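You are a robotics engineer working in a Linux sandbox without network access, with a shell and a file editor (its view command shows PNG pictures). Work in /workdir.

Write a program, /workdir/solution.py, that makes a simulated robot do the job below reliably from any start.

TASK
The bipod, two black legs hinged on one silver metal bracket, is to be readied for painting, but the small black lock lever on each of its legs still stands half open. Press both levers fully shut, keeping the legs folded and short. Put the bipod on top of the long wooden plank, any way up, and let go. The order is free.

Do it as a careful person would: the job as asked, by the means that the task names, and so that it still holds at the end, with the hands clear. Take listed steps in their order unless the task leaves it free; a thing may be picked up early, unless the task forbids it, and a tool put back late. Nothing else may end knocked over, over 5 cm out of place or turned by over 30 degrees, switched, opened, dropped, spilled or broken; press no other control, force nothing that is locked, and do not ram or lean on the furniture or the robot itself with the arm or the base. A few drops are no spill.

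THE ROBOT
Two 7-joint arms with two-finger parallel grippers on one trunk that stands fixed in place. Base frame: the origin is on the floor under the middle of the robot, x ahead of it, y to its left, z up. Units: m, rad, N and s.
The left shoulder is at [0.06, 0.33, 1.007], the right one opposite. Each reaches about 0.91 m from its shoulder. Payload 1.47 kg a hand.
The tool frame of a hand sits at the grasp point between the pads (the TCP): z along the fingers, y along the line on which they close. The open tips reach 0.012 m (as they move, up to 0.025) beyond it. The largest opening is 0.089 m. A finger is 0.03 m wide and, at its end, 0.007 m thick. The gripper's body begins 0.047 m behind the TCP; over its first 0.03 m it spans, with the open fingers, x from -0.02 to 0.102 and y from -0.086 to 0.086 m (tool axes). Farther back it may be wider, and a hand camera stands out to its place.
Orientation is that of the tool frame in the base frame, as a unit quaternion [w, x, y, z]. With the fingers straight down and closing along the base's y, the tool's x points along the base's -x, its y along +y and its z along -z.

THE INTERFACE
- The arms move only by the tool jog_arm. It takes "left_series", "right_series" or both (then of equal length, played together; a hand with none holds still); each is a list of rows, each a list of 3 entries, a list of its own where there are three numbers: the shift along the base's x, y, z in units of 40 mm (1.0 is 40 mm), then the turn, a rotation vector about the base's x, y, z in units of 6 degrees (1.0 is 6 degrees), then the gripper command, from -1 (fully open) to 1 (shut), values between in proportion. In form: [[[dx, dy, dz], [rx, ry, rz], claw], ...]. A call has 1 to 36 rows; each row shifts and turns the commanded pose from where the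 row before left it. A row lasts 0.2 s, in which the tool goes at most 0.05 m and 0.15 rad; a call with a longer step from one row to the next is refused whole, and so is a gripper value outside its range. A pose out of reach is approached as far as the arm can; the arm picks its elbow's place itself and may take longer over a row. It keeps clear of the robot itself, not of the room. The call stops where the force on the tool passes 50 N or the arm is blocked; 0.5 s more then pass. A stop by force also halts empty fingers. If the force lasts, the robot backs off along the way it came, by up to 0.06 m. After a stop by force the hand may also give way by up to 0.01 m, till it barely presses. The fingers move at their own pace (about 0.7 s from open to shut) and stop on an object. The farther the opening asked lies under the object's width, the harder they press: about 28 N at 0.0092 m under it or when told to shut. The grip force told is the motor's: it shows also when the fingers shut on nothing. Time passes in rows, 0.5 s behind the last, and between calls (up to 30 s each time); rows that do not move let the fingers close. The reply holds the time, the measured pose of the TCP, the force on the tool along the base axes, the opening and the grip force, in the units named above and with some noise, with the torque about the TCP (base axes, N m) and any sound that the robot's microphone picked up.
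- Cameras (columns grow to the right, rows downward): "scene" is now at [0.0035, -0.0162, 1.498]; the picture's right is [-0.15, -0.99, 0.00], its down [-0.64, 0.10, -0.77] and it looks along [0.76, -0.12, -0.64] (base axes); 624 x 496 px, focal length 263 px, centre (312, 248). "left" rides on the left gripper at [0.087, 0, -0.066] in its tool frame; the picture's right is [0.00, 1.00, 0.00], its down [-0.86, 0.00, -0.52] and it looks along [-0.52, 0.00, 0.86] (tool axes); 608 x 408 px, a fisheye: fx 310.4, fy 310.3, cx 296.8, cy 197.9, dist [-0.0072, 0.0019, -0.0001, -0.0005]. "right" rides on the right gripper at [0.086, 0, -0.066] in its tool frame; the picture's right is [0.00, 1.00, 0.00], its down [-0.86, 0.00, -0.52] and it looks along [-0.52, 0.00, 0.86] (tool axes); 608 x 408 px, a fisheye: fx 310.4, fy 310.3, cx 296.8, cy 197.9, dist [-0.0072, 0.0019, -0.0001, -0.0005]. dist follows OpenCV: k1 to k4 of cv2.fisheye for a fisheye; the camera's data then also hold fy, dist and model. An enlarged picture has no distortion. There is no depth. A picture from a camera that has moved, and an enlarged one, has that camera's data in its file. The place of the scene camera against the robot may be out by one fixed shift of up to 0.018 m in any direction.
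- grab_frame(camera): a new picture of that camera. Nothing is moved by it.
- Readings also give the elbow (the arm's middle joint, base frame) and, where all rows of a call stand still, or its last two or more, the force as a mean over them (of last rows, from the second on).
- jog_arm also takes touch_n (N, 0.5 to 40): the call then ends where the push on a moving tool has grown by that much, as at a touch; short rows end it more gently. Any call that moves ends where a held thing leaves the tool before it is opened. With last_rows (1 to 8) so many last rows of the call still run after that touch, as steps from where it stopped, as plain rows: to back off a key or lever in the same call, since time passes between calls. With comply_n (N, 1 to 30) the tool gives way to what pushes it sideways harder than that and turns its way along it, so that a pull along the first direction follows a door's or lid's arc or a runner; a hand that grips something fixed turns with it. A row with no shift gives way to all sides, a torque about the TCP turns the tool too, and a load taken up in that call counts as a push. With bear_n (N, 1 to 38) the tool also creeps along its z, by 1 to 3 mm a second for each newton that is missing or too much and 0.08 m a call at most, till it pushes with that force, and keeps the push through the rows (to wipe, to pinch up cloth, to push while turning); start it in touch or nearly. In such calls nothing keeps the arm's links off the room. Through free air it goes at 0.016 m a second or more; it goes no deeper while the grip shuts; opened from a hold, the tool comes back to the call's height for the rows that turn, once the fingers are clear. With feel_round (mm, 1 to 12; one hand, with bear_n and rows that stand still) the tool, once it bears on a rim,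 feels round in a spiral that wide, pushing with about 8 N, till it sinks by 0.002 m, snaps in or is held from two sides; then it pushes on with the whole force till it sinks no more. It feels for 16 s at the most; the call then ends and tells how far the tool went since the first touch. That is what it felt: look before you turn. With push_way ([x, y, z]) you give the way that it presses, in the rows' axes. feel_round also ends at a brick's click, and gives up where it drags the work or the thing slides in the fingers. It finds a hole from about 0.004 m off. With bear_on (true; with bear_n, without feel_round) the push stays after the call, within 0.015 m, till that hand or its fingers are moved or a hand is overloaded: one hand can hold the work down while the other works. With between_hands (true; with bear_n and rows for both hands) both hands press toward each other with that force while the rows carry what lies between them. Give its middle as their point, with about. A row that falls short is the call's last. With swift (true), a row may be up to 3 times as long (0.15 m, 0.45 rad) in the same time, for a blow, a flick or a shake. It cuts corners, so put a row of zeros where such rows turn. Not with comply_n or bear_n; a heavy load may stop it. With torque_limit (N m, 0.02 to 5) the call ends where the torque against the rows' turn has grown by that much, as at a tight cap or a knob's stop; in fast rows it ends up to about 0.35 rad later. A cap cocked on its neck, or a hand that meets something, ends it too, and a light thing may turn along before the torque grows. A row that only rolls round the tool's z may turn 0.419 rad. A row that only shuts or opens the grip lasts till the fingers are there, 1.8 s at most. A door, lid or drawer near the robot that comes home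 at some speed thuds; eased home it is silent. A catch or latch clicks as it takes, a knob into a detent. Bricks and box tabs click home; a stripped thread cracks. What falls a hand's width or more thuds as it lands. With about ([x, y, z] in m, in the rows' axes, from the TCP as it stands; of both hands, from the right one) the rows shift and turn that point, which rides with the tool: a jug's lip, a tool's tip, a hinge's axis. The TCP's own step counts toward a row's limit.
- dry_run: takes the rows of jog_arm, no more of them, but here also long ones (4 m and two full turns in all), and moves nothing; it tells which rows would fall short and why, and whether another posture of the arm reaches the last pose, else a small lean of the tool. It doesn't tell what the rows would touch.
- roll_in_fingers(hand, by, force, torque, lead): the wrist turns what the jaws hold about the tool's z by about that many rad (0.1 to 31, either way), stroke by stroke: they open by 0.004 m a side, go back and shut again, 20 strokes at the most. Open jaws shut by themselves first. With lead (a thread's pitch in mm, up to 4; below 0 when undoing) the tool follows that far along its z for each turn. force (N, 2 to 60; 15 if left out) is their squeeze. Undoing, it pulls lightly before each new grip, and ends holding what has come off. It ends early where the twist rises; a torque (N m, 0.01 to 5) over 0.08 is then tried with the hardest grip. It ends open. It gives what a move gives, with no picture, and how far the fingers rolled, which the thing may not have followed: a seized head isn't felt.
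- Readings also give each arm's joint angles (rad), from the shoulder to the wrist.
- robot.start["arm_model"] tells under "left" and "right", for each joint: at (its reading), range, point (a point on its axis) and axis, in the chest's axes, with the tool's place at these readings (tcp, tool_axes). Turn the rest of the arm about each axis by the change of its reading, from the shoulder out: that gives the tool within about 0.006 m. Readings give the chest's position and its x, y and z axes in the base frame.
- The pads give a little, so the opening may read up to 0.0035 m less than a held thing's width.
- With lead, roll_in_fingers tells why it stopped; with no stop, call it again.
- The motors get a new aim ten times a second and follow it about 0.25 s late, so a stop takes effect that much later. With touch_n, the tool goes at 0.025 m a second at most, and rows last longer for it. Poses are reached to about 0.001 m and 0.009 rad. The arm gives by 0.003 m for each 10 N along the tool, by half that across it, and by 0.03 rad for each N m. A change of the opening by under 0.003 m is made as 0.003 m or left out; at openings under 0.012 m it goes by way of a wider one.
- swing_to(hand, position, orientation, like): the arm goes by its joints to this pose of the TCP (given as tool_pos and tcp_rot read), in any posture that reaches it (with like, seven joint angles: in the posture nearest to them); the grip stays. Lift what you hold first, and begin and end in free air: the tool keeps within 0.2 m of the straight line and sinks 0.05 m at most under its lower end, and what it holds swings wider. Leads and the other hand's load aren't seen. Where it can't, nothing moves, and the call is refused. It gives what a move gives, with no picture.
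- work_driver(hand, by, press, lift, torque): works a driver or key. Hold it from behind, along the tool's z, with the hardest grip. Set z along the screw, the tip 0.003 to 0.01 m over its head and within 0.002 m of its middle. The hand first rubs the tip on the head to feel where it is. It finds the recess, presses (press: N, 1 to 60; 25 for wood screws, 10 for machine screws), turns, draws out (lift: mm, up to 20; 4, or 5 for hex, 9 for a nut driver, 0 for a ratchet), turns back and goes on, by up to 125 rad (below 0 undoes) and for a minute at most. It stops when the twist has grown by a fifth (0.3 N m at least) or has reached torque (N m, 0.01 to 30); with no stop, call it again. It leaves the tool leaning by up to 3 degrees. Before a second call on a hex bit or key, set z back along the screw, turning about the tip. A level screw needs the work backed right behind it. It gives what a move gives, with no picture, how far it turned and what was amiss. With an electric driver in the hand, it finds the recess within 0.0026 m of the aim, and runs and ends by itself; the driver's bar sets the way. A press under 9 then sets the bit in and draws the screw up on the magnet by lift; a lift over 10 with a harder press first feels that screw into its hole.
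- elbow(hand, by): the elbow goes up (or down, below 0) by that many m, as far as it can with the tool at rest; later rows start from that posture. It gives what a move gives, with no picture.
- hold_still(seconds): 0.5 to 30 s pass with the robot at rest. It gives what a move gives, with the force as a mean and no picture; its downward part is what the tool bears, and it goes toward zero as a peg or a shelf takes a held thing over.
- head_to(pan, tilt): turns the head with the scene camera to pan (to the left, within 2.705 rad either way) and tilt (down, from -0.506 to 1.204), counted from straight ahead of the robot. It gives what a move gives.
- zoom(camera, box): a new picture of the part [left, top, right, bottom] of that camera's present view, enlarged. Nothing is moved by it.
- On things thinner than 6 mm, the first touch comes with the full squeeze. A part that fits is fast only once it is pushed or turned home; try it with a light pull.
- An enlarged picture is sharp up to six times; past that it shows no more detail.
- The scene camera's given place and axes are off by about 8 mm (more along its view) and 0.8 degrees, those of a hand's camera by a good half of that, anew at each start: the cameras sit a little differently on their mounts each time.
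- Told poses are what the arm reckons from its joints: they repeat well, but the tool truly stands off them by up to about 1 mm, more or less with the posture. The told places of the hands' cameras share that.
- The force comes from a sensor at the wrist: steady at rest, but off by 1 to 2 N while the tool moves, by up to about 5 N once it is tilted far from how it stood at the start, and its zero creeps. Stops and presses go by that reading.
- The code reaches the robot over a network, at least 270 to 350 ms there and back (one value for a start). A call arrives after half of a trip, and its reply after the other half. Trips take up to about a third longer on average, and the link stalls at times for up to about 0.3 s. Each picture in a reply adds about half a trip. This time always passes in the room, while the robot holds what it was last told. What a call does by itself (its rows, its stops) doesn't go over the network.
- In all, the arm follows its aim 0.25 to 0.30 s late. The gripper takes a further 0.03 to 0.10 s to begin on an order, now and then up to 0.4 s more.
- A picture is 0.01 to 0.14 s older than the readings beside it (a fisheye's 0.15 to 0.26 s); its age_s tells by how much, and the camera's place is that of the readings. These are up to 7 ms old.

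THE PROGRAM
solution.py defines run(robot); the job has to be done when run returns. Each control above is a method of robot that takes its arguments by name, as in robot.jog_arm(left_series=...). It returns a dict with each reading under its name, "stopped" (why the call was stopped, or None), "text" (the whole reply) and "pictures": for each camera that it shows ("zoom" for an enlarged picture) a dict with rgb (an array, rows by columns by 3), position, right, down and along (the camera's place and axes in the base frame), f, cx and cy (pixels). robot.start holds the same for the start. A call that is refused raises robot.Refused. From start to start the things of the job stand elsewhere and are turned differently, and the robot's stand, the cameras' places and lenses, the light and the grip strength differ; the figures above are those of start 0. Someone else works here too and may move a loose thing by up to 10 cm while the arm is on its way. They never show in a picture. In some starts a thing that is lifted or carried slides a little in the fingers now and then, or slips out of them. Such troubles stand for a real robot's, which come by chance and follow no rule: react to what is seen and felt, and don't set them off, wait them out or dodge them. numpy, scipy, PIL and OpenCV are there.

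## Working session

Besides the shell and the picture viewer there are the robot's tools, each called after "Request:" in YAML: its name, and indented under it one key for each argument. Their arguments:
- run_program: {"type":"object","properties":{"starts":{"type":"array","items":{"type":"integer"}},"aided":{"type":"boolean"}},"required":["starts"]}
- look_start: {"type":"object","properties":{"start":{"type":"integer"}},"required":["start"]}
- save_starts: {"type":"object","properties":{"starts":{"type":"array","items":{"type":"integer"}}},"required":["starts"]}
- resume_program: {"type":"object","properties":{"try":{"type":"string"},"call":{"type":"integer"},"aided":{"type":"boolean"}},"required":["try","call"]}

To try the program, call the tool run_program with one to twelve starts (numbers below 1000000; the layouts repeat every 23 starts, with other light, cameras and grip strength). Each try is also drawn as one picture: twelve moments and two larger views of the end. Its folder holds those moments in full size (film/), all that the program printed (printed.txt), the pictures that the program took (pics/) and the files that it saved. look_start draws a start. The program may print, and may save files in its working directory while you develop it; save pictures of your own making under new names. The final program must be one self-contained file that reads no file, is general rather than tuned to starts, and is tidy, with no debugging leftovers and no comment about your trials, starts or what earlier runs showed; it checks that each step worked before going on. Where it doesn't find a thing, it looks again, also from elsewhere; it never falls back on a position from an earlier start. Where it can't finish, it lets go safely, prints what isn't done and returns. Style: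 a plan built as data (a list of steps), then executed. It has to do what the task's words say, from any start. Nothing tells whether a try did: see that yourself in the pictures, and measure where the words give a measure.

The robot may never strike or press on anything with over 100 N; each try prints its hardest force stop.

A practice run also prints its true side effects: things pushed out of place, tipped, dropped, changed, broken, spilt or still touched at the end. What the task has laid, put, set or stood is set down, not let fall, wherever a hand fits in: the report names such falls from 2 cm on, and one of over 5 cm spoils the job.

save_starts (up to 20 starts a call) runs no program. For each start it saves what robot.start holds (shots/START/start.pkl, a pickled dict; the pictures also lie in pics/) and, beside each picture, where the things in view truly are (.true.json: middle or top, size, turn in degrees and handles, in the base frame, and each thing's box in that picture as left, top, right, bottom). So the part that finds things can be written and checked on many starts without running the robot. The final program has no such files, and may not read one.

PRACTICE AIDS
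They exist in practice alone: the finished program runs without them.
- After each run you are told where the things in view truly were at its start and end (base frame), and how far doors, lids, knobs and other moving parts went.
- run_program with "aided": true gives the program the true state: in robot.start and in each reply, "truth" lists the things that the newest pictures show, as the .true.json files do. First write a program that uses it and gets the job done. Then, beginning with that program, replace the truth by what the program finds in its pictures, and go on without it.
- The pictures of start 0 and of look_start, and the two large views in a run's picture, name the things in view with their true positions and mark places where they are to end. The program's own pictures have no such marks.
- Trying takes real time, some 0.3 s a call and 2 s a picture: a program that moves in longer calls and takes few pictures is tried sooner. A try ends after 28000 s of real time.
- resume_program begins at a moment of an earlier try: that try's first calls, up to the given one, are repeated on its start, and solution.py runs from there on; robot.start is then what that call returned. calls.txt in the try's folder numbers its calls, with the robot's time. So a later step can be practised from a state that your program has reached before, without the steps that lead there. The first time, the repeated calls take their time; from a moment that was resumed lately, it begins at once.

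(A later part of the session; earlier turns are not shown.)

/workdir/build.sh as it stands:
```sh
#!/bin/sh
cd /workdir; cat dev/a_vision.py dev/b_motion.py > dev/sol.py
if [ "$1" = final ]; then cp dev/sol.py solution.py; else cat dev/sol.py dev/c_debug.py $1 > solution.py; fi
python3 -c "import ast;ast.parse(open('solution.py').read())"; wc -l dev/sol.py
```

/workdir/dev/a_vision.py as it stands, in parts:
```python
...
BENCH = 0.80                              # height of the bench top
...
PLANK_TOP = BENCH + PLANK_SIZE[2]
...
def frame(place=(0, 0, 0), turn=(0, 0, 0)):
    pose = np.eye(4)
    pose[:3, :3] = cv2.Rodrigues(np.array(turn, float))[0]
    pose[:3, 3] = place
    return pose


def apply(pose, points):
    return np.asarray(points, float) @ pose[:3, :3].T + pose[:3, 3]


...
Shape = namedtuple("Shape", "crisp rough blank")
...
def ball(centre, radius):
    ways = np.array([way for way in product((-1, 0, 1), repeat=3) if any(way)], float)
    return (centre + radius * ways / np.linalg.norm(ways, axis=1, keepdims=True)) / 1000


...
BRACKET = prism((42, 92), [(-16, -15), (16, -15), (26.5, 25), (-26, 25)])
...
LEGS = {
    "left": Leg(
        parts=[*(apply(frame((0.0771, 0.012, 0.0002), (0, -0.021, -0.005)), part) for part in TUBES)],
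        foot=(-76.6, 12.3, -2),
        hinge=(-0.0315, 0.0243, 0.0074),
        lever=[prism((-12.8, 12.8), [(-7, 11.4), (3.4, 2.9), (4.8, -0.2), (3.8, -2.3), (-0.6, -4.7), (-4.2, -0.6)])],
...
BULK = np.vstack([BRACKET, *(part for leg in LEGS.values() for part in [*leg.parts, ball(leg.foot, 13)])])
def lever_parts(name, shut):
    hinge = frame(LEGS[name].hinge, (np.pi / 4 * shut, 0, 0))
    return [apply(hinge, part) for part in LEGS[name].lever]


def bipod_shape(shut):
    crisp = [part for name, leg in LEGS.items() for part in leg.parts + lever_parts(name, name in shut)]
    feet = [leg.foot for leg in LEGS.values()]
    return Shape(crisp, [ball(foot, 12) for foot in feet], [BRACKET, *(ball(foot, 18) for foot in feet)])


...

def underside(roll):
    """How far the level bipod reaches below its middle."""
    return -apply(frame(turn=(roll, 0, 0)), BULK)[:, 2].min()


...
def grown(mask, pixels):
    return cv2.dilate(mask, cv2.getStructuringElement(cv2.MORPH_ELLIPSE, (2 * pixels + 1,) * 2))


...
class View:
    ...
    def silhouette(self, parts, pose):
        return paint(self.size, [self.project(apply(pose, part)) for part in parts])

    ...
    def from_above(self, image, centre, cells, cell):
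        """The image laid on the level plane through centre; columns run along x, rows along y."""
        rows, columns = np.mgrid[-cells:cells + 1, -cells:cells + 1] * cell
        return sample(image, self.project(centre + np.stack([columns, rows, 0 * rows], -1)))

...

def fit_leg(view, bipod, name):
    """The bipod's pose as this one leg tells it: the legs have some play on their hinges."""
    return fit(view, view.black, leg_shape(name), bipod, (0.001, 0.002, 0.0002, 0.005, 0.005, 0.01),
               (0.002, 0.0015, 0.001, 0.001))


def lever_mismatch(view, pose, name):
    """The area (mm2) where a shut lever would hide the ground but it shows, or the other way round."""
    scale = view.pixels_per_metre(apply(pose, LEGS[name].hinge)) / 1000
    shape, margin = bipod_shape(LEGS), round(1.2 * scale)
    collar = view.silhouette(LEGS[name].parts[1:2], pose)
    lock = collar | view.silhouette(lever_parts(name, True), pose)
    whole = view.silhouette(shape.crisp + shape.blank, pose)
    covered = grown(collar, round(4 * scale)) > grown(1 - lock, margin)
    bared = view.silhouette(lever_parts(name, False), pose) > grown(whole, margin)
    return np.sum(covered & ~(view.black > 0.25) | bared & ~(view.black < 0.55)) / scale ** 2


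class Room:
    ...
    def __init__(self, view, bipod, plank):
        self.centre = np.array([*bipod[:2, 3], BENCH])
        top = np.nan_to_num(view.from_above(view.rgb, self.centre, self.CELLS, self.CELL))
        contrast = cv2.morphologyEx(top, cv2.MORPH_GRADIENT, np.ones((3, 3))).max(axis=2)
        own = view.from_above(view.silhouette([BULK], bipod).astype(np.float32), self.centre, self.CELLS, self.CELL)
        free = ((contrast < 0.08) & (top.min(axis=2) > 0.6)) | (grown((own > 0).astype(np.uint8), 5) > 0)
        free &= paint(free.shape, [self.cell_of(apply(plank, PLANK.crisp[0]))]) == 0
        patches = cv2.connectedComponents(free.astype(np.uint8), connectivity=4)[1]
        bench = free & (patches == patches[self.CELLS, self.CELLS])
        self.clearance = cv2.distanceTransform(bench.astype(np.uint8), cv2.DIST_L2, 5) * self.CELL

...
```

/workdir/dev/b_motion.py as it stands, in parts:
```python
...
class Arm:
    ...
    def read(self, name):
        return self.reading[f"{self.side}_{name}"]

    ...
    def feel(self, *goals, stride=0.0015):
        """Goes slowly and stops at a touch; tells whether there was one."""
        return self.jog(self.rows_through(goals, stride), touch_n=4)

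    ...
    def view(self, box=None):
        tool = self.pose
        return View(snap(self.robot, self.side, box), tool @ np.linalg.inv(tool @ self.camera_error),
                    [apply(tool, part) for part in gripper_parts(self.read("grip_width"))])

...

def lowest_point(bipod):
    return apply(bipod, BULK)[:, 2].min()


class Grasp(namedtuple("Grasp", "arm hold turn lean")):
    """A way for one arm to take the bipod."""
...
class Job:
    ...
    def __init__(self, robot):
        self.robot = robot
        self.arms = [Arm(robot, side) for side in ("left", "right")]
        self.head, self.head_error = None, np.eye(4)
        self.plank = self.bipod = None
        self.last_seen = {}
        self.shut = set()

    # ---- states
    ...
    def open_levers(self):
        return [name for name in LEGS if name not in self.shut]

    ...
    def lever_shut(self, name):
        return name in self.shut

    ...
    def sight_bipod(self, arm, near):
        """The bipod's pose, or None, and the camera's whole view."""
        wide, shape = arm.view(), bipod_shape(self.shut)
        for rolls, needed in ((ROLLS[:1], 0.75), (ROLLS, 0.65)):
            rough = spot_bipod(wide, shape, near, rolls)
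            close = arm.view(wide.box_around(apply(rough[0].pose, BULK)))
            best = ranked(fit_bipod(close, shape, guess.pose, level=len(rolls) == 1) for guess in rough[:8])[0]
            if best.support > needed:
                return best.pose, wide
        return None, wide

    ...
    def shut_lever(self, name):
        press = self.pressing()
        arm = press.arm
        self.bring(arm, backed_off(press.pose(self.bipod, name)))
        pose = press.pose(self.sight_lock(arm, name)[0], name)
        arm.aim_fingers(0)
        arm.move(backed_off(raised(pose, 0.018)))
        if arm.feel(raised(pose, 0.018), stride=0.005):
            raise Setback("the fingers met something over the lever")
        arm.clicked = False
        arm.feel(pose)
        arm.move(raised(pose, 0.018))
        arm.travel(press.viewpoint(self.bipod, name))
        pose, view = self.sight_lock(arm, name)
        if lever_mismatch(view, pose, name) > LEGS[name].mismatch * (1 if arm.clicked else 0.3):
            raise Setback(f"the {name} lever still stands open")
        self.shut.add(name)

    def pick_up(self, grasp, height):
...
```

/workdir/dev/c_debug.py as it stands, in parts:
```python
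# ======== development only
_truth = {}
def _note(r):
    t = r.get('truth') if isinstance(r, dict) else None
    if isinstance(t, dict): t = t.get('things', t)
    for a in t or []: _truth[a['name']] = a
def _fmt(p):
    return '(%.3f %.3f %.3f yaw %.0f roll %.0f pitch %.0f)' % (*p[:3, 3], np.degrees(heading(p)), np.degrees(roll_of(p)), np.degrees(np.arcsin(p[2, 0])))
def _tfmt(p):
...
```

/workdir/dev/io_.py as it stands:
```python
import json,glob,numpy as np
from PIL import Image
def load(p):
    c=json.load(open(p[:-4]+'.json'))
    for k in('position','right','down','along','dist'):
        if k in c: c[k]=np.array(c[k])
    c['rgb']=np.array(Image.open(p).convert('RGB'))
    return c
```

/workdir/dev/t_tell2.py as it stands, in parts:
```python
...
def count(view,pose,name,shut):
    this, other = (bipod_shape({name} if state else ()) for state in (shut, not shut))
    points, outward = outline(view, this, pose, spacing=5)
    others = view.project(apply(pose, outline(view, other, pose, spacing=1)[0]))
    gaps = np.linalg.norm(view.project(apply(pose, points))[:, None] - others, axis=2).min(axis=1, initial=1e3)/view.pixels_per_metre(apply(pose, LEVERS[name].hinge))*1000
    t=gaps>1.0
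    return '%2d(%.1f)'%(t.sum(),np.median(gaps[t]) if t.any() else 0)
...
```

View /workdir/runs/007_start6/film.png

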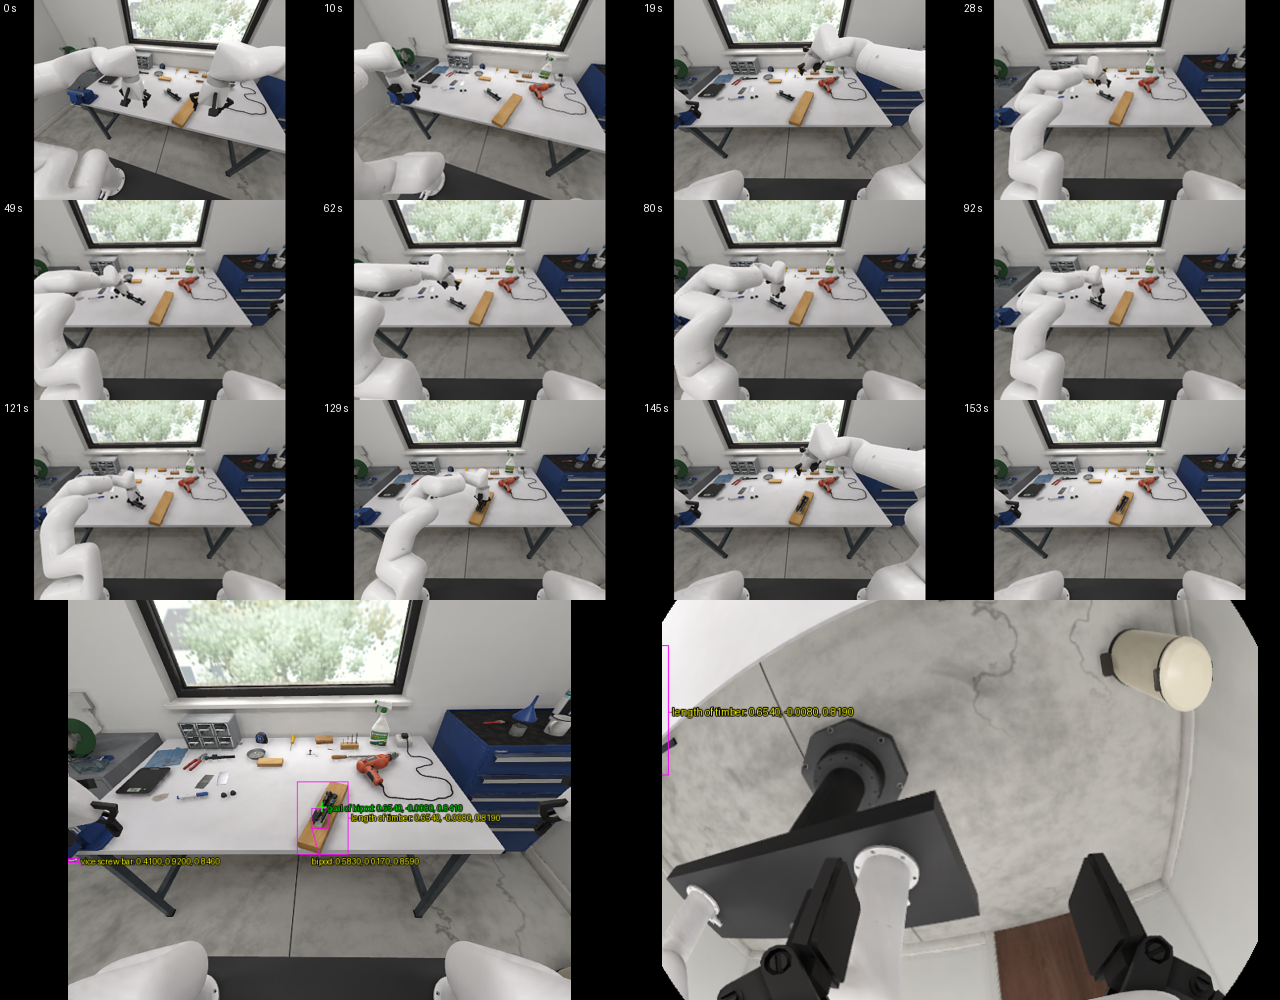

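```bash
cd /workdir && sed -n '/bring the levers/,/Step: shut the left/p' runs/007_start1/printed.txt | grep -v fits | cut -c1-230; ls runs/007_start1/pics | head -50 | tr '\n' ' '; python3 - <<'E'
import glob,cv2,numpy as np
ims=[]
for n in (1,3,6):
    f=glob.glob(f'runs/007_start{n}/room_*.png')[0]; im=cv2.imread(f); im[im[...,0]==0]=(0,0,160); ims.append(cv2.resize(im,None,fx=2,fy=2,interpolation=cv2.INTER_NEAREST))
cv2.imwrite('pics/a.png',np.hstack(ims))
E
```

```text
Step: bring the levers within reach
    t34 l 8 rows -> (0.723 0.150 1.135 yaw -15 lean 20) w 0.0888 F [0.2, -0.1, -0.1] q [0.2, 0.6, 0.1, 0.9, -0.1, 1.3, 0.0]  
  shift (0.744 0.282 0.815 yaw -158 roll 0 pitch -0) ['left', 'right']
  grasp left 0 180 25 height 0.8380000000000001
    t37 l 9 rows -> (0.766 0.160 0.925 yaw 22 lean 25) w 0.0888 F [0.2, 0.2, -0.4] q [0.4, 0.7, -0.1, 1.3, -0.3, 0.8, 0.8]  
  bipod err [-1.1 -0.7  0.2] 0.5 tilt 0 lbl=-0.1 lilt=-0.0 llll=45.0 rbl=-0.1 rilt=-0.0 rlll=45.0
    t39 l 2 rows -> (0.766 0.160 0.925 yaw 23 lean 25) w 0.0559 F [0.1, 0.2, -0.1] q [0.4, 0.7, -0.1, 1.3, -0.3, 0.8, 0.8]  
    t45 l 26 rows -> (0.805 0.176 0.831 yaw 22 lean 25) w 0.0559 F [-0.1, 0.3, -0.1] q [0.3, 1.0, -0.1, 1.1, -0.2, 0.7, 0.8]  
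    t47 l 1 rows -> (0.805 0.176 0.832 yaw 22 lean 25) w 0.0372 F [0.0, 0.4, 2.0] q [0.3, 1.0, -0.1, 1.1, -0.2, 0.7, 0.8]  
    t49 l 4 rows -> (0.806 0.176 0.879 yaw 23 lean 25) w 0.0372 F [0.0, 0.0, -1.4] q [0.3, 0.9, -0.1, 1.1, -0.2, 0.8, 0.8]  
    t52 l 8 rows -> (0.731 0.276 0.881 yaw 22 lean 25) w 0.0004 F [0.0, 0.2, -0.2] q [0.3, 0.5, -0.2, 1.7, -0.3, 0.5, 0.7] stopped in row 8 (left hand): the held thing left the tool; the commanded pose is now the  
Setback: the left arm was stopped in row 8 (left hand): the held thing left the tool; the commanded pose is now the measured one
    t53 l 4 rows -> (0.701 0.264 0.951 yaw 22 lean 25) w 0.0000 F [-0.1, 0.3, -0.2] q [0.3, 0.4, -0.2, 1.8, -0.3, 0.7, 0.7]  
Step: find the plank
    t56 l 13 rows -> (0.614 0.018 1.158 yaw -30 lean 30) w 0.0888 F [0.2, 0.6, -0.3] q [0.4, 0.2, 0.1, 1.5, -0.0, 1.0, 0.0]  
  plank (0.643 0.001 0.838 yaw -0 roll -0 pitch -0) [0.641, 0.0, 0.819] 180.0 head fix [ 0.007 -0.012 -0.006]
Step: find the bipod
    t61 l 13 rows -> (0.716 0.277 0.934 yaw -5 lean 20) w 0.0888 F [0.2, 0.3, -0.5] q [0.1, 0.4, -0.1, 1.7, 0.0, 0.7, -0.0]  
  bipod err [-1.  -0.7 -1.1] -0.2 tilt 2 lbl=-2.6 lilt=0.0 llll=45.0 rbl=-1.9 rilt=-0.0 rlll=45.0
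Step: shut the left lever
000_left.json 000_left.png 000_right.json 000_right.png 000_scene.json 000_scene.png 002_zoom.json 002_zoom.png 006_zoom.json 006_zoom.png 011_scene.json 011_scene.png 012_zoom.json 012_zoom.png 015_left.json 015_left.png 016_scene.json 016_scene.png 017_zoom.json 017_zoom.png 019_scene.json 019_scene.png 020_zoom.json 020_zoom.png 023_left.json 023_left.png 024_zoom.json 024_zoom.png 026_left.json 026_left.png 029_left.json 029_left.png 030_zoom.json 030_zoom.png 041_left.json 041_left.png 042_scene.json 042_scene.png 043_zoom.json 043_zoom.png 045_left.json 045_left.png 046_zoom.json 046_zoom.png 049_left.json 049_left.png 050_zoom.json 050_zoom.png 051_zoom.json 051_zoom.png 
```

View /workdir/pics/a.png

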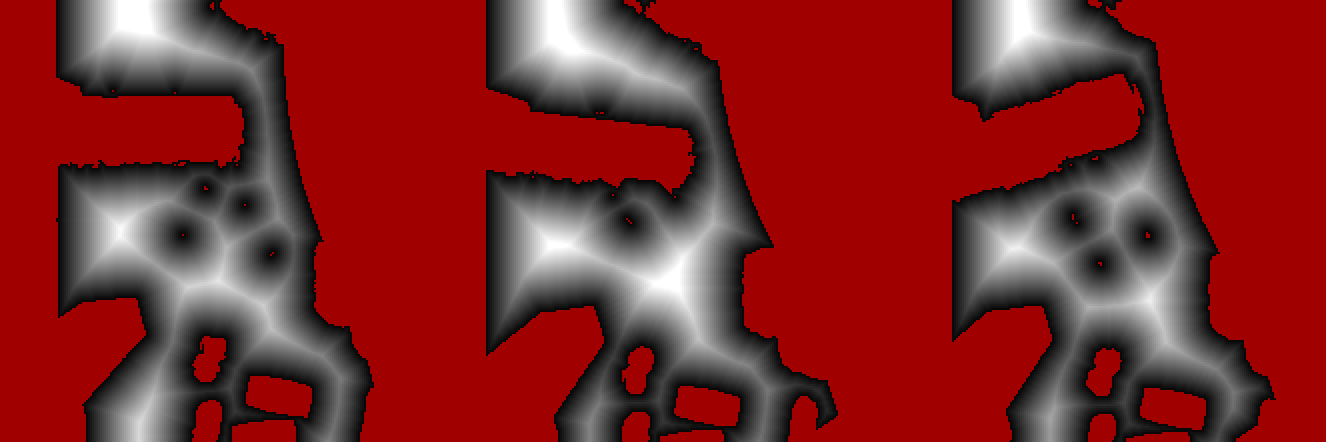

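```bash
cd /workdir && python3 - <<'E'
from PIL import Image
import numpy as np
ims=[np.array(Image.open(f'runs/007_start{n}/pics/026_left.png').convert('RGB')) for n in (1,3,6)]
Image.fromarray(np.hstack(ims)).save('pics/a.png')
E
```

```text
Traceback (most recent call last):
  File "<stdin>", line 3, in <module>
FileNotFoundError: [Errno 2] No such file or directory: 'runs/007_start3/pics/026_left.png'
```

View /workdir/pics/a.png

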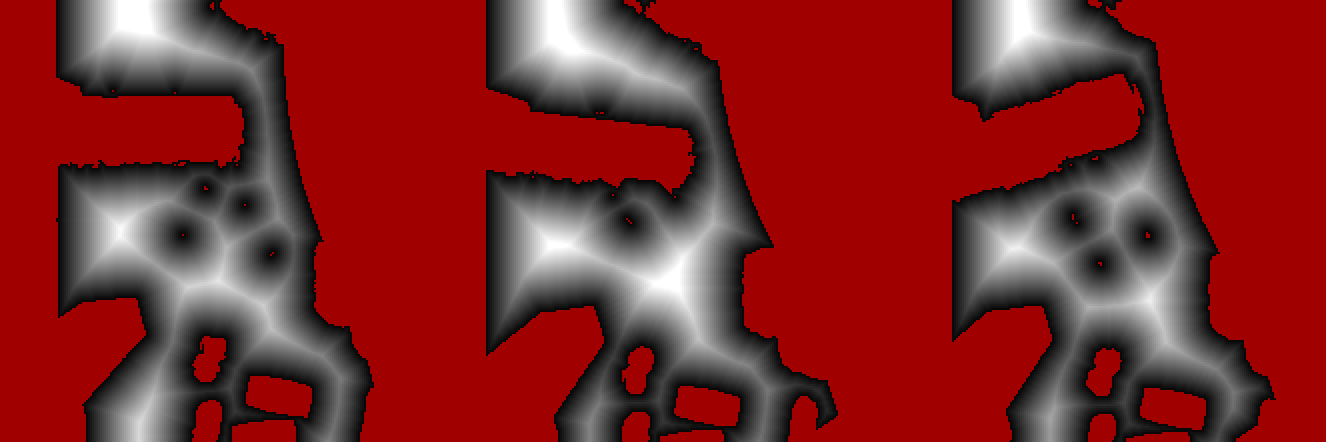

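```bash
cd /workdir && for n in 1 3 6; do ls runs/007_start$n/pics/0[23]*_left.png | tr '\n' ' '; echo; done; python3 - <<'E'
import sys; sys.path.insert(0,'dev')
from io_ import *
ims=[]
for n in (1,3,6):
    fs=[f for f in sorted(glob.glob(f'runs/007_start{n}/pics/0[23]*_left.png')) if load(f)['position'][2]>1.15]
    print(fs); ims.append(load(fs[-1])['rgb'])
Image.fromarray(np.hstack(ims)).save('pics/a.png')
E
```

```text
runs/007_start1/pics/023_left.png runs/007_start1/pics/026_left.png runs/007_start1/pics/029_left.png 
runs/007_start3/pics/022_left.png runs/007_start3/pics/025_left.png runs/007_start3/pics/028_left.png 
runs/007_start6/pics/022_left.png runs/007_start6/pics/025_left.png runs/007_start6/pics/028_left.png 
['runs/007_start1/pics/026_left.png']
['runs/007_start3/pics/025_left.png']
['runs/007_start6/pics/025_left.png']
```

View /workdir/pics/a.png

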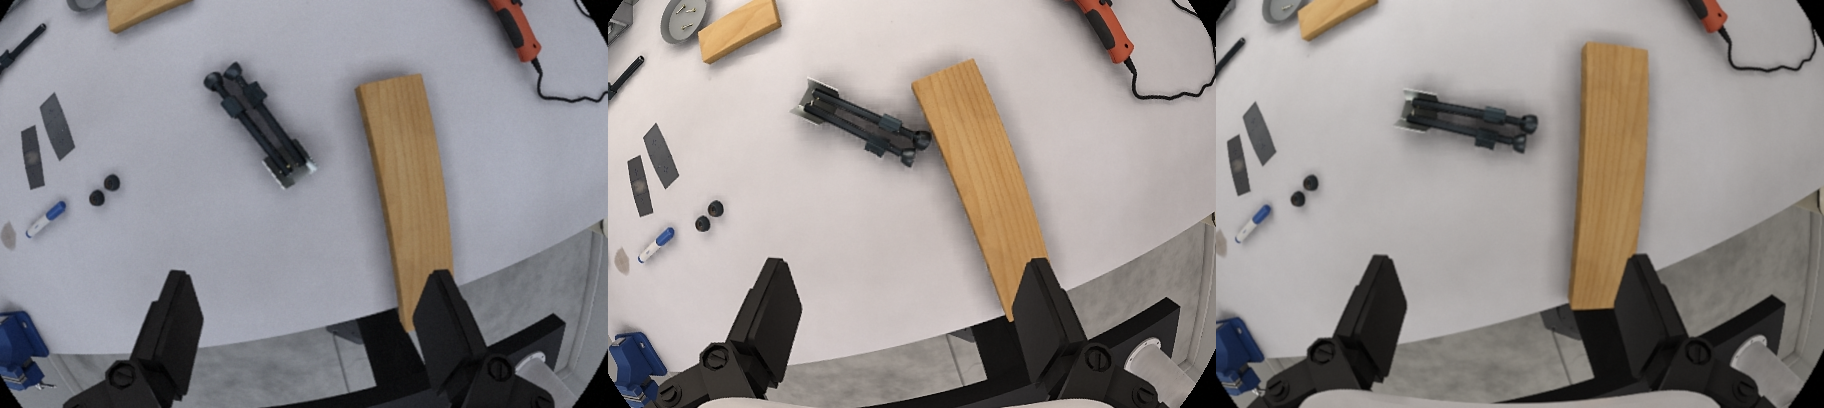

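```bash
cd /workdir && cat > dev/ed.py <<'E'
class Ed:
    def __init__(s,p): s.p=p; s.s=open(p).read()
    def rep(s,a,b,n=1):
        assert s.s.count(a)==n,(s.s.count(a),a); s.s=s.s.replace(a,b)
    def span(s,a,b,new):
        i=s.s.index(a); j=s.s.index(b,i); s.s=s.s[:i]+new+s.s[j:]
    def save(s): open(s.p,'w').write(s.s)
E
python3 - <<'E'
import sys; sys.path.insert(0,'dev'); from ed import Ed
e=Ed('dev/a_vision.py')
e.span('def bipod_shape','def underside','''def bipod_shape(levers):
    """levers: for each leg, whether its lever is shut, or None where that is in doubt."""
    crisp = [part for leg in LEGS.values() for part in leg.parts]
    blank = [BRACKET, *(ball(leg.foot, 18) for leg in LEGS.values())]
    for name, shut in levers.items():
        if shut is None:
            blank += lever_parts(name, False) + lever_parts(name, True)
        else:
            crisp += lever_parts(name, shut)
    return Shape(crisp, [ball(leg.foot, 12) for leg in LEGS.values()], blank)


def leg_shape(name):
    """One leg, whatever the state of the levers."""
    others = [part for other in LEGS if other != name for part in LEGS[other].parts]
    return Shape(LEGS[name].parts, [], others + bipod_shape(dict.fromkeys(LEGS)).blank)


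def lowest_point(bipod):
    return apply(bipod, BULK)[:, 2].min()


''')
e.rep('''    return -apply(frame(turn=(roll, 0, 0)), BULK)[:, 2].min()''','''    return -lowest_point(frame(turn=(roll, 0, 0)))''')
e.rep("bipod_shape(LEGS), round","bipod_shape(dict.fromkeys(LEGS, True)), round")
e.rep('''def fit_leg(''','''def settled(view, bipod):
    """The bipod, slid along the line of sight till it rests on the bench or the plank."""
    gap = min((height - lowest_point(bipod) for height in (BENCH, PLANK_TOP)), key=abs)
    sight = bipod[:3, 3] - view.position
    return frame(sight * gap / sight[2]) @ bipod


def fit_leg(''')
e.span('''        own = view.from_above(view.sil''','''        free &= paint''','''        own = view.silhouette([BULK], bipod).astype(np.float32)
        own = grown(np.uint8(view.from_above(own, self.centre, self.CELLS, self.CELL) > 0), 6)
        free = np.uint8((contrast < 0.08) & (top.min(axis=2) > 0.6)) | own
        free = cv2.morphologyEx(free, cv2.MORPH_CLOSE, np.ones((3, 3))) > 0
''')
e.save()
e=Ed('dev/b_motion.py')
e.rep('''def lowest_point(bipod):
    return apply(bipod, BULK)[:, 2].min()


''','')
e.rep("        self.shut = set()\n","        self.levers = dict.fromkeys(LEGS, False)\n")
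e.rep("return [name for name in LEGS if name not in self.shut]","return [name for name, shut in self.levers.items() if not shut]")
e.rep("return name in self.shut","return self.levers[name]")
e.rep("bipod_shape(self.shut)","bipod_shape(self.levers)",2)
e.rep("return best.pose, wide","return settled(close, best.pose), wide")
e.rep("        arm.clicked = False\n        arm.feel(pose)","        self.levers[name], arm.clicked = None, False\n        arm.feel(pose)")
e.rep("        self.shut.add(name)\n","        self.levers[name] = True\n")
e.save()
e=Ed('dev/c_debug.py')
e.rep("_truth = {}\n","""_truth = {}
import builtins
_log = open('debug.txt', 'w')
def print(*a):
    builtins.print(*a, file=_log, flush=True)
    if str(a[0]).startswith(('Setback', 'Done', 'Not done')): builtins.print(*a)
""")
e.save()
E
cat > log.sh <<'E'
#!/bin/sh
for d in "$@"; do echo "=== $d"; grep -E 'Setback|Done|Not done|leg |mismatch|shift|grasp|hear' $d/debug.txt | sed -e 's/ q \[[^]]*\]//' -e 's/stopped in row \([0-9]*\).*the  /stop\1 /' -e 's/lilt=[^ ]* //; s/rilt=[^ ]* //' | cut -c1-130; done
E
chmod +x log.sh; python3 -c "
import sys; sys.path.insert(0,'dev'); from a_vision import *; print(underside(0),underside(np.pi),underside(1.83),underside(-1.83))"; ./build.sh
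```

```text
0.015 0.025000000000000005 0.0315392268933538 0.03202252408927045
1036 dev/sol.py
```

Request:
run_program:
  starts: [2,5,7,8,9,10]
  aided: true

```text
start 2: the program ran to its end; ended at 110 s after 67 calls; force stops 0; side effects: none; picture: runs/008_start2/film.png
truly, at the start (base frame, m): left leg lock lever middle [0.68, 0.269, 0.825], turned to 45.0 degrees (shut 0.0, open 80.0); right leg lock lever middle [0.659, 0.234, 0.833], turned to 45.0 degrees (shut 0.0, open 80.0); bipod middle [0.764, 0.204, 0.82], turned -25.0 degrees; length of timber middle [0.836, 0.05, 0.819], turned -171.0 degrees; right swivel foot middle [0.618, 0.255, 0.815], turned to 26.5 degrees (shut -32.0, open 32.0); left swivel foot middle [0.634, 0.279, 0.813], turned to -7.7 degrees (shut -32.0, open 32.0); right inner leg tube middle [0.687, 0.225, 0.816], slid to -0.0 (shut 0.0, open 0.085); right bipod leg middle [0.695, 0.222, 0.817], turned to -0.1 degrees (shut 0.0, open 90.0); left inner leg tube middle [0.702, 0.247, 0.814], slid to -0.0 (shut 0.0, open 0.085); left bipod leg middle [0.709, 0.243, 0.814], turned to -0.1 degrees (shut 0.0, open 90.0)
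truly, at the end (base frame, m): left leg lock lever middle [0.778, 0.065, 0.861], turned to 0.0 degrees (shut 0.0, open 80.0); right leg lock lever middle [0.78, 0.029, 0.866], turned to -0.0 degrees (shut 0.0, open 80.0); bipod middle [0.884, 0.062, 0.859], turned 10.0 degrees; length of timber middle [0.836, 0.05, 0.819], turned -171.0 degrees
truly, parts that move: left leg lock lever turns from 0 (shut) to 80 (open) degrees: 45 at the start, 0 to 45 on the way, 0 at the end; right leg lock lever turns from 0 (shut) to 80 (open) degrees: 45 at the start, -0 to 45 on the way, -0 at the end; right swivel foot turns from -32 (shut) to 32 (open) degrees: 26.5 at the start, 20.2 to 26.5 on the way, 20.4 at the end; left swivel foot turns from -32 (shut) to 32 (open) degrees: -7.7 at the start, -12.9 to -7.7 on the way, -12.9 at the end; right inner leg tube slides from 0 (shut) to 85 (open) mm: -0 at the start, -0 to -0 on the way, 0 at the end; right bipod leg turns from 0 (shut) to 90 (open) degrees: -0.1 at the start, -3 to -0.1 on the way, -3 at the end; left inner leg tube slides from 0 (shut) to 85 (open) mm: -0 at the start, -0 to -0 on the way, -0 at the end; left bipod leg turns from 0 (shut) to 90 (open) degrees: -0.1 at the start, -3 to -0.1 on the way, -3 at the end
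Done: both levers are shut and the bipod lies on the plank.

start 5: the program ran to its end; ended at 117 s after 71 calls; force stops 0; side effects: none; picture: runs/008_start5/film.png
truly, at the start (base frame, m): left leg lock lever middle [0.666, 0.006, 0.825], turned to 45.0 degrees (shut 0.0, open 80.0); right leg lock lever middle [0.637, -0.024, 0.833], turned to 45.0 degrees (shut 0.0, open 80.0); bipod middle [0.733, -0.077, 0.82], turned -38.0 degrees; length of timber middle [0.523, -0.322, 0.819], turned -64.0 degrees; right swivel foot middle [0.602, 0.005, 0.815], turned to 26.5 degrees (shut -32.0, open 32.0); left swivel foot middle [0.623, 0.025, 0.813], turned to -7.7 degrees (shut -32.0, open 32.0); right inner leg tube middle [0.662, -0.039, 0.816], slid to -0.0 (shut 0.0, open 0.085); right bipod leg middle [0.67, -0.044, 0.817], turned to -0.1 degrees (shut 0.0, open 90.0)
truly, at the end (base frame, m): left leg lock lever middle [0.528, -0.282, 0.862], turned to 0.0 degrees (shut 0.0, open 80.0); right leg lock lever middle [0.493, -0.295, 0.866], turned to -0.0 degrees (shut 0.0, open 80.0); bipod middle [0.556, -0.384, 0.859], turned -63.0 degrees; length of timber middle [0.523, -0.322, 0.819], turned -64.0 degrees; gold pivot screw middle [0.538, -0.392, 0.853], turned to -0.0 degrees (shut 0.0, open 1720.0); gold screw point middle [0.55, -0.387, 0.856], slid to -0.0 (shut 0.0, open 0.007); silver screw point middle [0.558, -0.388, 0.857], slid to 0.0063 (shut 0.0, open 0.007); right bipod leg middle [0.514, -0.327, 0.855], turned to -3.0 degrees (shut 0.0, open 90.0); right inner leg tube middle [0.51, -0.319, 0.855], slid to -0.0 (shut 0.0, open 0.085); silver pivot screw middle [0.569, -0.382, 0.854], turned to 1620.0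 degrees (shut 0.0, open 1720.0); left bipod leg middle [0.537, -0.32, 0.853], turned to -2.9 degrees (shut 0.0, open 90.0); left inner leg tube middle [0.533, -0.313, 0.852], slid to 0.0 (shut 0.0, open 0.085); right ball joint middle [0.477, -0.256, 0.855], turned to 12.6 degrees (shut -30.0, open 30.0); right swivel foot middle [0.474, -0.253, 0.854], turned to 21.4 degrees (shut -32.0, open 32.0); left swivel foot middle [0.5, -0.245, 0.851], turned to -9.7 degrees (shut -32.0, open 32.0)
truly, parts that move: left leg lock lever turns from 0 (shut) to 80 (open) degrees: 45 at the start, 0 to 45 on the way, 0 at the end; right leg lock lever turns from 0 (shut) to 80 (open) degrees: 45 at the start, -0 to 45 on the way, -0 at the end; right swivel foot turns from -32 (shut) to 32 (open) degrees: 26.5 at the start, 20.9 to 26.5 on the way, 21.4 at the end; left swivel foot turns from -32 (shut) to 32 (open) degrees: -7.7 at the start, -9.7 to -7.7 on the way, -9.7 at the end; right inner leg tube slides from 0 (shut) to 85 (open) mm: -0 at the start, -0 to -0 on the way, -0 at the end; right bipod leg turns from 0 (shut) to 90 (open) degrees: -0.1 at the start, -3 to -0.1 on the way, -3 at the end; vice screw bar turns from 0 (shut) to 200 (open) degrees: 0 at the start, 0 to 0 on the way, 0 at the end; vice jaw slides from 0 (shut) to 80 (open) mm: 0 at the start, 0 to 0 on the way, 0 at the end
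Done: both levers are shut and the bipod lies on the plank.

start 7: the program ran to its end; ended at 153 s after 87 calls; force stops 0; side effects: none; picture: runs/008_start7/film.png
truly, at the start (base frame, m): left leg lock lever middle [0.933, 0.257, 0.825], turned to 45.0 degrees (shut 0.0, open 80.0); right leg lock lever middle [0.897, 0.276, 0.833], turned to 45.0 degrees (shut 0.0, open 80.0); bipod middle [0.871, 0.17, 0.82], turned -112.0 degrees; length of timber middle [0.682, -0.172, 0.819], turned -106.0 degrees
truly, at the end (base frame, m): left leg lock lever middle [0.715, -0.148, 0.861], turned to -0.0 degrees (shut 0.0, open 80.0); right leg lock lever middle [0.678, -0.133, 0.871], turned to 45.0 degrees (shut 0.0, open 80.0); bipod middle [0.665, -0.242, 0.858], turned -106.0 degrees; length of timber middle [0.682, -0.172, 0.819], turned -106.0 degrees
truly, parts that move: left leg lock lever turns from 0 (shut) to 80 (open) degrees: 45 at the start, -0 to 45 on the way, -0 at the end; right leg lock lever turns from 0 (shut) to 80 (open) degrees: 45 at the start, 45 to 45 on the way, 45 at the end; drill trigger slides from 0 (shut) to 9 (open) mm: -0 at the start, -0 to -0 on the way, -0 at the end; direction switch slides from 0 (shut) to 8 (open) mm: 0 at the start, 0 to 0 on the way, 0 at the end; lock-on button slides from 0 (shut) to 3 (open) mm: -0 at the start, -0 to -0 on the way, -0 at the end; right bipod leg turns from 0 (shut) to 90 (open) degrees: -0.1 at the start, -1.8 to -0.1 on the way, -0.2 at the end; right inner leg tube slides from 0 (shut) to 85 (open) mm: -0 at the start, -0 to 0.1 on the way, 0.1 at the end; left bipod leg turns from 0 (shut) to 90 (open) degrees: -0.1 at the start, -0.2 to -0.1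 on the way, -0.2 at the end
Done: both levers are shut and the bipod lies on the plank.

start 8: the program ran to its end; ended at 154 s after 87 calls; force stops 0; side effects: none; picture: runs/008_start8/film.png
truly, at the start (base frame, m): left leg lock lever middle [0.701, 0.029, 0.825], turned to 45.0 degrees (shut 0.0, open 80.0); right leg lock lever middle [0.728, -0.002, 0.833], turned to 45.0 degrees (shut 0.0, open 80.0); bipod middle [0.789, 0.089, 0.82], turned 47.0 degrees; length of timber middle [0.637, -0.27, 0.819], turned -85.0 degrees; left swivel foot middle [0.677, -0.012, 0.813], turned to -7.7 degrees (shut -32.0, open 32.0); right swivel foot middle [0.695, -0.034, 0.815], turned to 26.5 degrees (shut -32.0, open 32.0); left inner leg tube middle [0.729, 0.043, 0.814], slid to -0.0 (shut 0.0, open 0.085); right inner leg tube middle [0.745, 0.022, 0.816], slid to -0.0 (shut 0.0, open 0.085); left bipod leg middle [0.734, 0.049, 0.814], turned to -0.1 degrees (shut 0.0, open 90.0); right bipod leg middle [0.75, 0.029, 0.817], turned to -0.1 degrees (shut 0.0, open 90.0)
truly, at the end (base frame, m): left leg lock lever middle [0.616, -0.251, 0.861], turned to -0.0 degrees (shut 0.0, open 80.0); right leg lock lever middle [0.653, -0.252, 0.866], turned to -0.0 degrees (shut 0.0, open 80.0); bipod middle [0.628, -0.146, 0.859], turned 95.0 degrees; length of timber middle [0.637, -0.27, 0.819], turned -85.0 degrees
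truly, parts that move: left leg lock lever turns from 0 (shut) to 80 (open) degrees: 45 at the start, -0 to 45 on the way, -0 at the end; right leg lock lever turns from 0 (shut) to 80 (open) degrees: 45 at the start, -0 to 45 on the way, -0 at the end; left swivel foot turns from -32 (shut) to 32 (open) degrees: -7.7 at the start, -18.3 to -7.7 on the way, -18.3 at the end; right swivel foot turns from -32 (shut) to 32 (open) degrees: 26.5 at the start, 19 to 26.5 on the way, 19 at the end; left inner leg tube slides from 0 (shut) to 85 (open) mm: -0 at the start, -0 to -0 on the way, -0 at the end; right inner leg tube slides from 0 (shut) to 85 (open) mm: -0 at the start, -0 to -0 on the way, 0 at the end; left bipod leg turns from 0 (shut) to 90 (open) degrees: -0.1 at the start, -3 to -0.1 on the way, -3 at the end; right bipod leg turns from 0 (shut) to 90 (open) degrees: -0.1 at the start, -3 to -0.1 on the way, -2.9 at the end
Setback: the right arm was stopped in row 4 (right hand): the held thing left the tool; the commanded pose is now the measured one
Done: both levers are shut and the bipod lies on the plank.

start 9: the program ran to its end; ended at 205 s after 126 calls; force stops 0; side effects: none; picture: runs/008_start9/film.png
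truly, at the start (base frame, m): left leg lock lever middle [0.69, 0.11, 0.825], turned to 45.0 degrees (shut 0.0, open 80.0); right leg lock lever middle [0.659, 0.084, 0.833], turned to 45.0 degrees (shut 0.0, open 80.0); bipod middle [0.749, 0.021, 0.82], turned -44.0 degrees; length of timber middle [0.568, -0.32, 0.819], turned 67.0 degrees; right swivel foot middle [0.627, 0.116, 0.815], turned to 26.5 degrees (shut -32.0, open 32.0); left swivel foot middle [0.65, 0.134, 0.813], turned to -7.7 degrees (shut -32.0, open 32.0); right inner leg tube middle [0.683, 0.066, 0.816], slid to -0.0 (shut 0.0, open 0.085); right bipod leg middle [0.689, 0.06, 0.817], turned to -0.1 degrees (shut 0.0, open 90.0); left inner leg tube middle [0.704, 0.082, 0.814], slid to -0.0 (shut 0.0, open 0.085); left bipod leg middle [0.71, 0.076, 0.814], turned to -0.1 degrees (shut 0.0, open 90.0)
truly, at the end (base frame, m): left leg lock lever middle [0.603, -0.298, 0.861], turned to -0.0 degrees (shut 0.0, open 80.0); right leg lock lever middle [0.569, -0.278, 0.866], turned to -0.0 degrees (shut 0.0, open 80.0); bipod middle [0.541, -0.384, 0.858], turned -114.0 degrees; length of timber middle [0.568, -0.32, 0.819], turned 67.0 degrees; silver screw point middle [0.539, -0.388, 0.857], slid to 0.0063 (shut 0.0, open 0.007); gold pivot screw middle [0.524, -0.376, 0.851], turned to -0.0 degrees (shut 0.0, open 1720.0); gold screw point middle [0.536, -0.381, 0.855], slid to -0.0 (shut 0.0, open 0.007); silver pivot screw middle [0.551, -0.393, 0.853], turned to 1620.0 degrees (shut 0.0, open 1720.0); right bipod leg middle [0.558, -0.315, 0.855], turned to -0.1 degrees (shut 0.0, open 90.0); left bipod leg middle [0.58, -0.329, 0.852], turned to -0.2 degrees (shut 0.0, open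 90.0); right inner leg tube middle [0.561, -0.307, 0.854], slid to 0.0 (shut 0.0, open 0.085); left inner leg tube middle [0.583, -0.321, 0.852], slid to -0.0 (shut 0.0, open 0.085)
truly, parts that move: left leg lock lever turns from 0 (shut) to 80 (open) degrees: 45 at the start, -0 to 45 on the way, -0 at the end; right leg lock lever turns from 0 (shut) to 80 (open) degrees: 45 at the start, -0 to 45 on the way, -0 at the end; right swivel foot turns from -32 (shut) to 32 (open) degrees: 26.5 at the start, 25.8 to 26.5 on the way, 25.9 at the end; left swivel foot turns from -32 (shut) to 32 (open) degrees: -7.7 at the start, -9.4 to -7.7 on the way, -8.8 at the end; right inner leg tube slides from 0 (shut) to 85 (open) mm: -0 at the start, -0 to -0 on the way, 0 at the end; right bipod leg turns from 0 (shut) to 90 (open) degrees: -0.1 at the start, -1.4 to -0.1 on the way, -0.1 at the end; left inner leg tube slides from 0 (shut) to 85 (open) mm: -0 at the start, -0 to -0 on the way, -0 at the end; left bipod leg turns from 0 (shut) to 90 (open) degrees: -0.1 at the start, -0.2 to -0.1 on the way, -0.2 at the end
Setback: the bipod is no longer where it was
Setback: the bipod is no longer where it was
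Setback: the bipod is no longer where it was
Setback: the bipod is no longer where it was
Done: both levers are shut and the bipod lies on the plank.

start 10: the program ran to its end; ended at 116 s after 70 calls; force stops 0; side effects: none; picture: runs/008_start10/film.png
truly, at the start (base frame, m): left leg lock lever middle [0.718, 0.367, 0.825], turned to 45.0 degrees (shut 0.0, open 80.0); right leg lock lever middle [0.695, 0.334, 0.833], turned to 45.0 degrees (shut 0.0, open 80.0); bipod middle [0.798, 0.297, 0.82], turned -28.0 degrees; length of timber middle [0.781, -0.04, 0.819], turned 163.0 degrees; right swivel foot middle [0.656, 0.357, 0.815], turned to 26.5 degrees (shut -32.0, open 32.0); left swivel foot middle [0.673, 0.38, 0.813], turned to -7.7 degrees (shut -32.0, open 32.0); right inner leg tube middle [0.722, 0.323, 0.816], slid to -0.0 (shut 0.0, open 0.085); right bipod leg middle [0.73, 0.319, 0.817], turned to -0.1 degrees (shut 0.0, open 90.0); left inner leg tube middle [0.739, 0.343, 0.814], slid to -0.0 (shut 0.0, open 0.085); left bipod leg middle [0.746, 0.34, 0.814], turned to -0.1 degrees (shut 0.0, open 90.0)
truly, at the end (base frame, m): left leg lock lever middle [0.735, -0.003, 0.862], turned to -0.0 degrees (shut 0.0, open 80.0); right leg lock lever middle [0.72, -0.036, 0.866], turned to -0.0 degrees (shut 0.0, open 80.0); bipod middle [0.828, -0.054, 0.859], turned -17.0 degrees; length of timber middle [0.781, -0.04, 0.819], turned 163.0 degrees
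truly, parts that move: left leg lock lever turns from 0 (shut) to 80 (open) degrees: 45 at the start, -0 to 45 on the way, -0 at the end; right leg lock lever turns from 0 (shut) to 80 (open) degrees: 45 at the start, -0 to 45 on the way, -0 at the end; right swivel foot turns from -32 (shut) to 32 (open) degrees: 26.5 at the start, 19.8 to 26.5 on the way, 20 at the end; left swivel foot turns from -32 (shut) to 32 (open) degrees: -7.7 at the start, -10.7 to -7.7 on the way, -10.7 at the end; right inner leg tube slides from 0 (shut) to 85 (open) mm: -0 at the start, -0 to -0 on the way, -0 at the end; right bipod leg turns from 0 (shut) to 90 (open) degrees: -0.1 at the start, -3 to -0.1 on the way, -3 at the end; left inner leg tube slides from 0 (shut) to 85 (open) mm: -0 at the start, -0 to -0 on the way, -0 at the end; left bipod leg turns from 0 (shut) to 90 (open) degrees: -0.1 at the start, -2.8 to -0.1 on the way, -2.8 at the end
Done: both levers are shut and the bipod lies on the plank.
```

```bash
cd /workdir && sed -n '/Step: shut the left/,/Step: lay/p' runs/008_start7/debug.txt | sed -e 's/lilt=[^ ]* //; s/rilt=[^ ]* //' -e 's/stopped in row \([0-9]*\).*the  /stop\1 /' | cut -c1-170; grep -E 'shift|grasp' runs/008_start7/debug.txt
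```

```text
Step: shut the left lever
    t63 l 10 rows -> (0.787 0.297 0.925 yaw 48 lean 25) w 0.0887 F [-0.4, 0.2, -0.2] q [0.3, 0.8, -0.2, 1.2, -0.2, 1.0, 1.1]  
   fits [0.81, 0.46, 0.43, 0.35, 0.34, 0.33] (0.777 0.311 0.815 yaw -132 roll 0 pitch -0)
   fits [0.76, 0.56, 0.56, 0.46, 0.42, 0.32] (0.778 0.311 0.815 yaw -132 roll 0 pitch -0)
  bipod err [0.8 1.4 0.1] -0.2 tilt 0 lbl=-0.1 llll=45.0 rbl=-0.2 rlll=45.0
  leg left 0.72 moved [0.2 1.3 0. ] true pivot off [-0.1 -2.1  0.2]
    t66 l 2 rows -> (0.787 0.296 0.944 yaw 47 lean 25) w 0.0000 F [-0.6, 0.1, -0.4] q [0.3, 0.8, -0.2, 1.1, -0.2, 1.0, 1.1]  
    t71 l 16 rows -> (0.809 0.321 0.873 yaw 48 lean 25) w 0.0000 F [-0.3, 0.0, -0.3] q [0.2, 0.9, -0.2, 1.1, -0.2, 0.9, 1.1]  
    t74 l 12 rows -> (0.809 0.321 0.855 yaw 47 lean 25) w 0.0000 F [-0.3, 0.3, 0.4] q [0.2, 0.9, -0.2, 1.1, -0.2, 0.9, 1.1]  ['heard: click']
    t75 l 2 rows -> (0.809 0.320 0.873 yaw 47 lean 25) w 0.0000 F [-0.2, -0.1, -0.3] q [0.2, 0.9, -0.2, 1.1, -0.2, 0.9, 1.1]  
    t77 l 4 rows -> (0.786 0.296 0.943 yaw 47 lean 25) w 0.0000 F [-0.3, -0.1, -0.3] q [0.3, 0.8, -0.2, 1.1, -0.2, 1.0, 1.1]  
    t79 l 4 rows -> (0.723 0.354 0.925 yaw 48 lean 25) w 0.0887 F [-0.2, -0.3, -0.3] q [0.3, 0.5, -0.3, 1.6, -0.3, 0.8, 1.1]  
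   fits [0.85, 0.57, 0.43, 0.36, 0.33, 0.3] (0.777 0.310 0.815 yaw -132 roll 0 pitch -0)
   fits [0.91, 0.58, 0.5, 0.4, 0.4, 0.34] (0.777 0.310 0.815 yaw -132 roll 1 pitch -0)
  bipod err [0.6 2.  0.3] 0.7 tilt 0 lbl=-0.1 llll=0.1 rbl=-0.1 rlll=45.0
  leg left 1.00 moved [ 0.3  1.2 -0. ] true pivot off [-0.  -1.3 -1.4]
  mismatch left 0.2
Step: shut the right lever
    t82 l 3 rows -> (0.759 0.326 0.926 yaw 48 lean 25) w 0.0887 F [-0.3, 0.0, -0.1] q [0.3, 0.7, -0.2, 1.4, -0.3, 0.9, 1.1]  
   fits [0.74, 0.51, 0.38, 0.35, 0.28, 0.23] (0.777 0.311 0.815 yaw -132 roll 0 pitch -0)
   fits [0.72, 0.61, 0.5, 0.48, 0.41, 0.3] (0.777 0.310 0.815 yaw -132 roll 1 pitch -0)
   fits [0.81, 0.81, 0.78, 0.77, 0.77, 0.75] (0.777 0.311 0.821 yaw -133 roll 1 pitch -1)
   fits [0.79, 0.78, 0.77, 0.77, 0.76, 0.75] (0.772 0.308 0.819 yaw -133 roll -161 pitch 5)
  bipod err [ 3.1 -2.2 19.6] -0.3 tilt 0 lbl=-0.1 llll=0.1 rbl=-0.1 rlll=45.0
  leg right 0.50 moved [0.7 0.4 0.3] true pivot off [ -3.2  19.5 -22.6]
    t87 l 3 rows -> (0.793 0.292 0.940 yaw 47 lean 25) w 0.0000 F [-0.2, -0.1, -0.2] q [0.3, 0.8, -0.2, 1.1, -0.2, 1.0, 1.0]  
    t91 l 16 rows -> (0.814 0.314 0.870 yaw 47 lean 25) w 0.0000 F [-0.2, -0.1, -0.1] q [0.2, 1.0, -0.2, 1.0, -0.2, 0.9, 1.0]  
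    t95 l 13 rows -> (0.815 0.315 0.856 yaw 47 lean 25) w 0.0000 F [0.0, -0.5, 1.2] q [0.2, 1.0, -0.2, 1.0, -0.2, 0.9, 1.0] stop13 
    t96 l 2 rows -> (0.815 0.315 0.869 yaw 47 lean 25) w 0.0000 F [-0.4, 0.2, -0.4] q [0.2, 1.0, -0.2, 1.0, -0.2, 0.9, 1.1]  
    t98 l 4 rows -> (0.792 0.291 0.939 yaw 47 lean 25) w 0.0000 F [-0.4, -0.1, 0.0] q [0.3, 0.8, -0.2, 1.1, -0.2, 1.0, 1.1]  
    t100 l 4 rows -> (0.753 0.325 0.908 yaw 47 lean 25) w 0.0887 F [-0.2, -0.1, -0.2] q [0.3, 0.6, -0.3, 1.4, -0.3, 0.8, 1.1]  
   fits [0.71, 0.61, 0.52, 0.45, 0.35, 0.31] (0.777 0.311 0.815 yaw -133 roll 0 pitch -0)
   fits [0.79, 0.78, 0.47, 0.41, 0.36, 0.28] (0.777 0.310 0.815 yaw -133 roll 1 pitch -0)
  bipod err [0.5 1.3 0.2] 0.2 tilt 0 lbl=-0.1 llll=-0.0 rbl=-0.1 rlll=45.0
  leg right 0.90 moved [ 0.1 -0.6 -0.2] true pivot off [-0.1 -0.5 -0.4]
  mismatch right 0.0
Step: lay the bipod on the plank
  shift (0.774 0.311 0.815 yaw -133 roll 0 pitch -0) ['left', 'right']
  grasp left 2 90 25 height 0.8
  grasp left 2 90 35 height 0.8380000000000001
```

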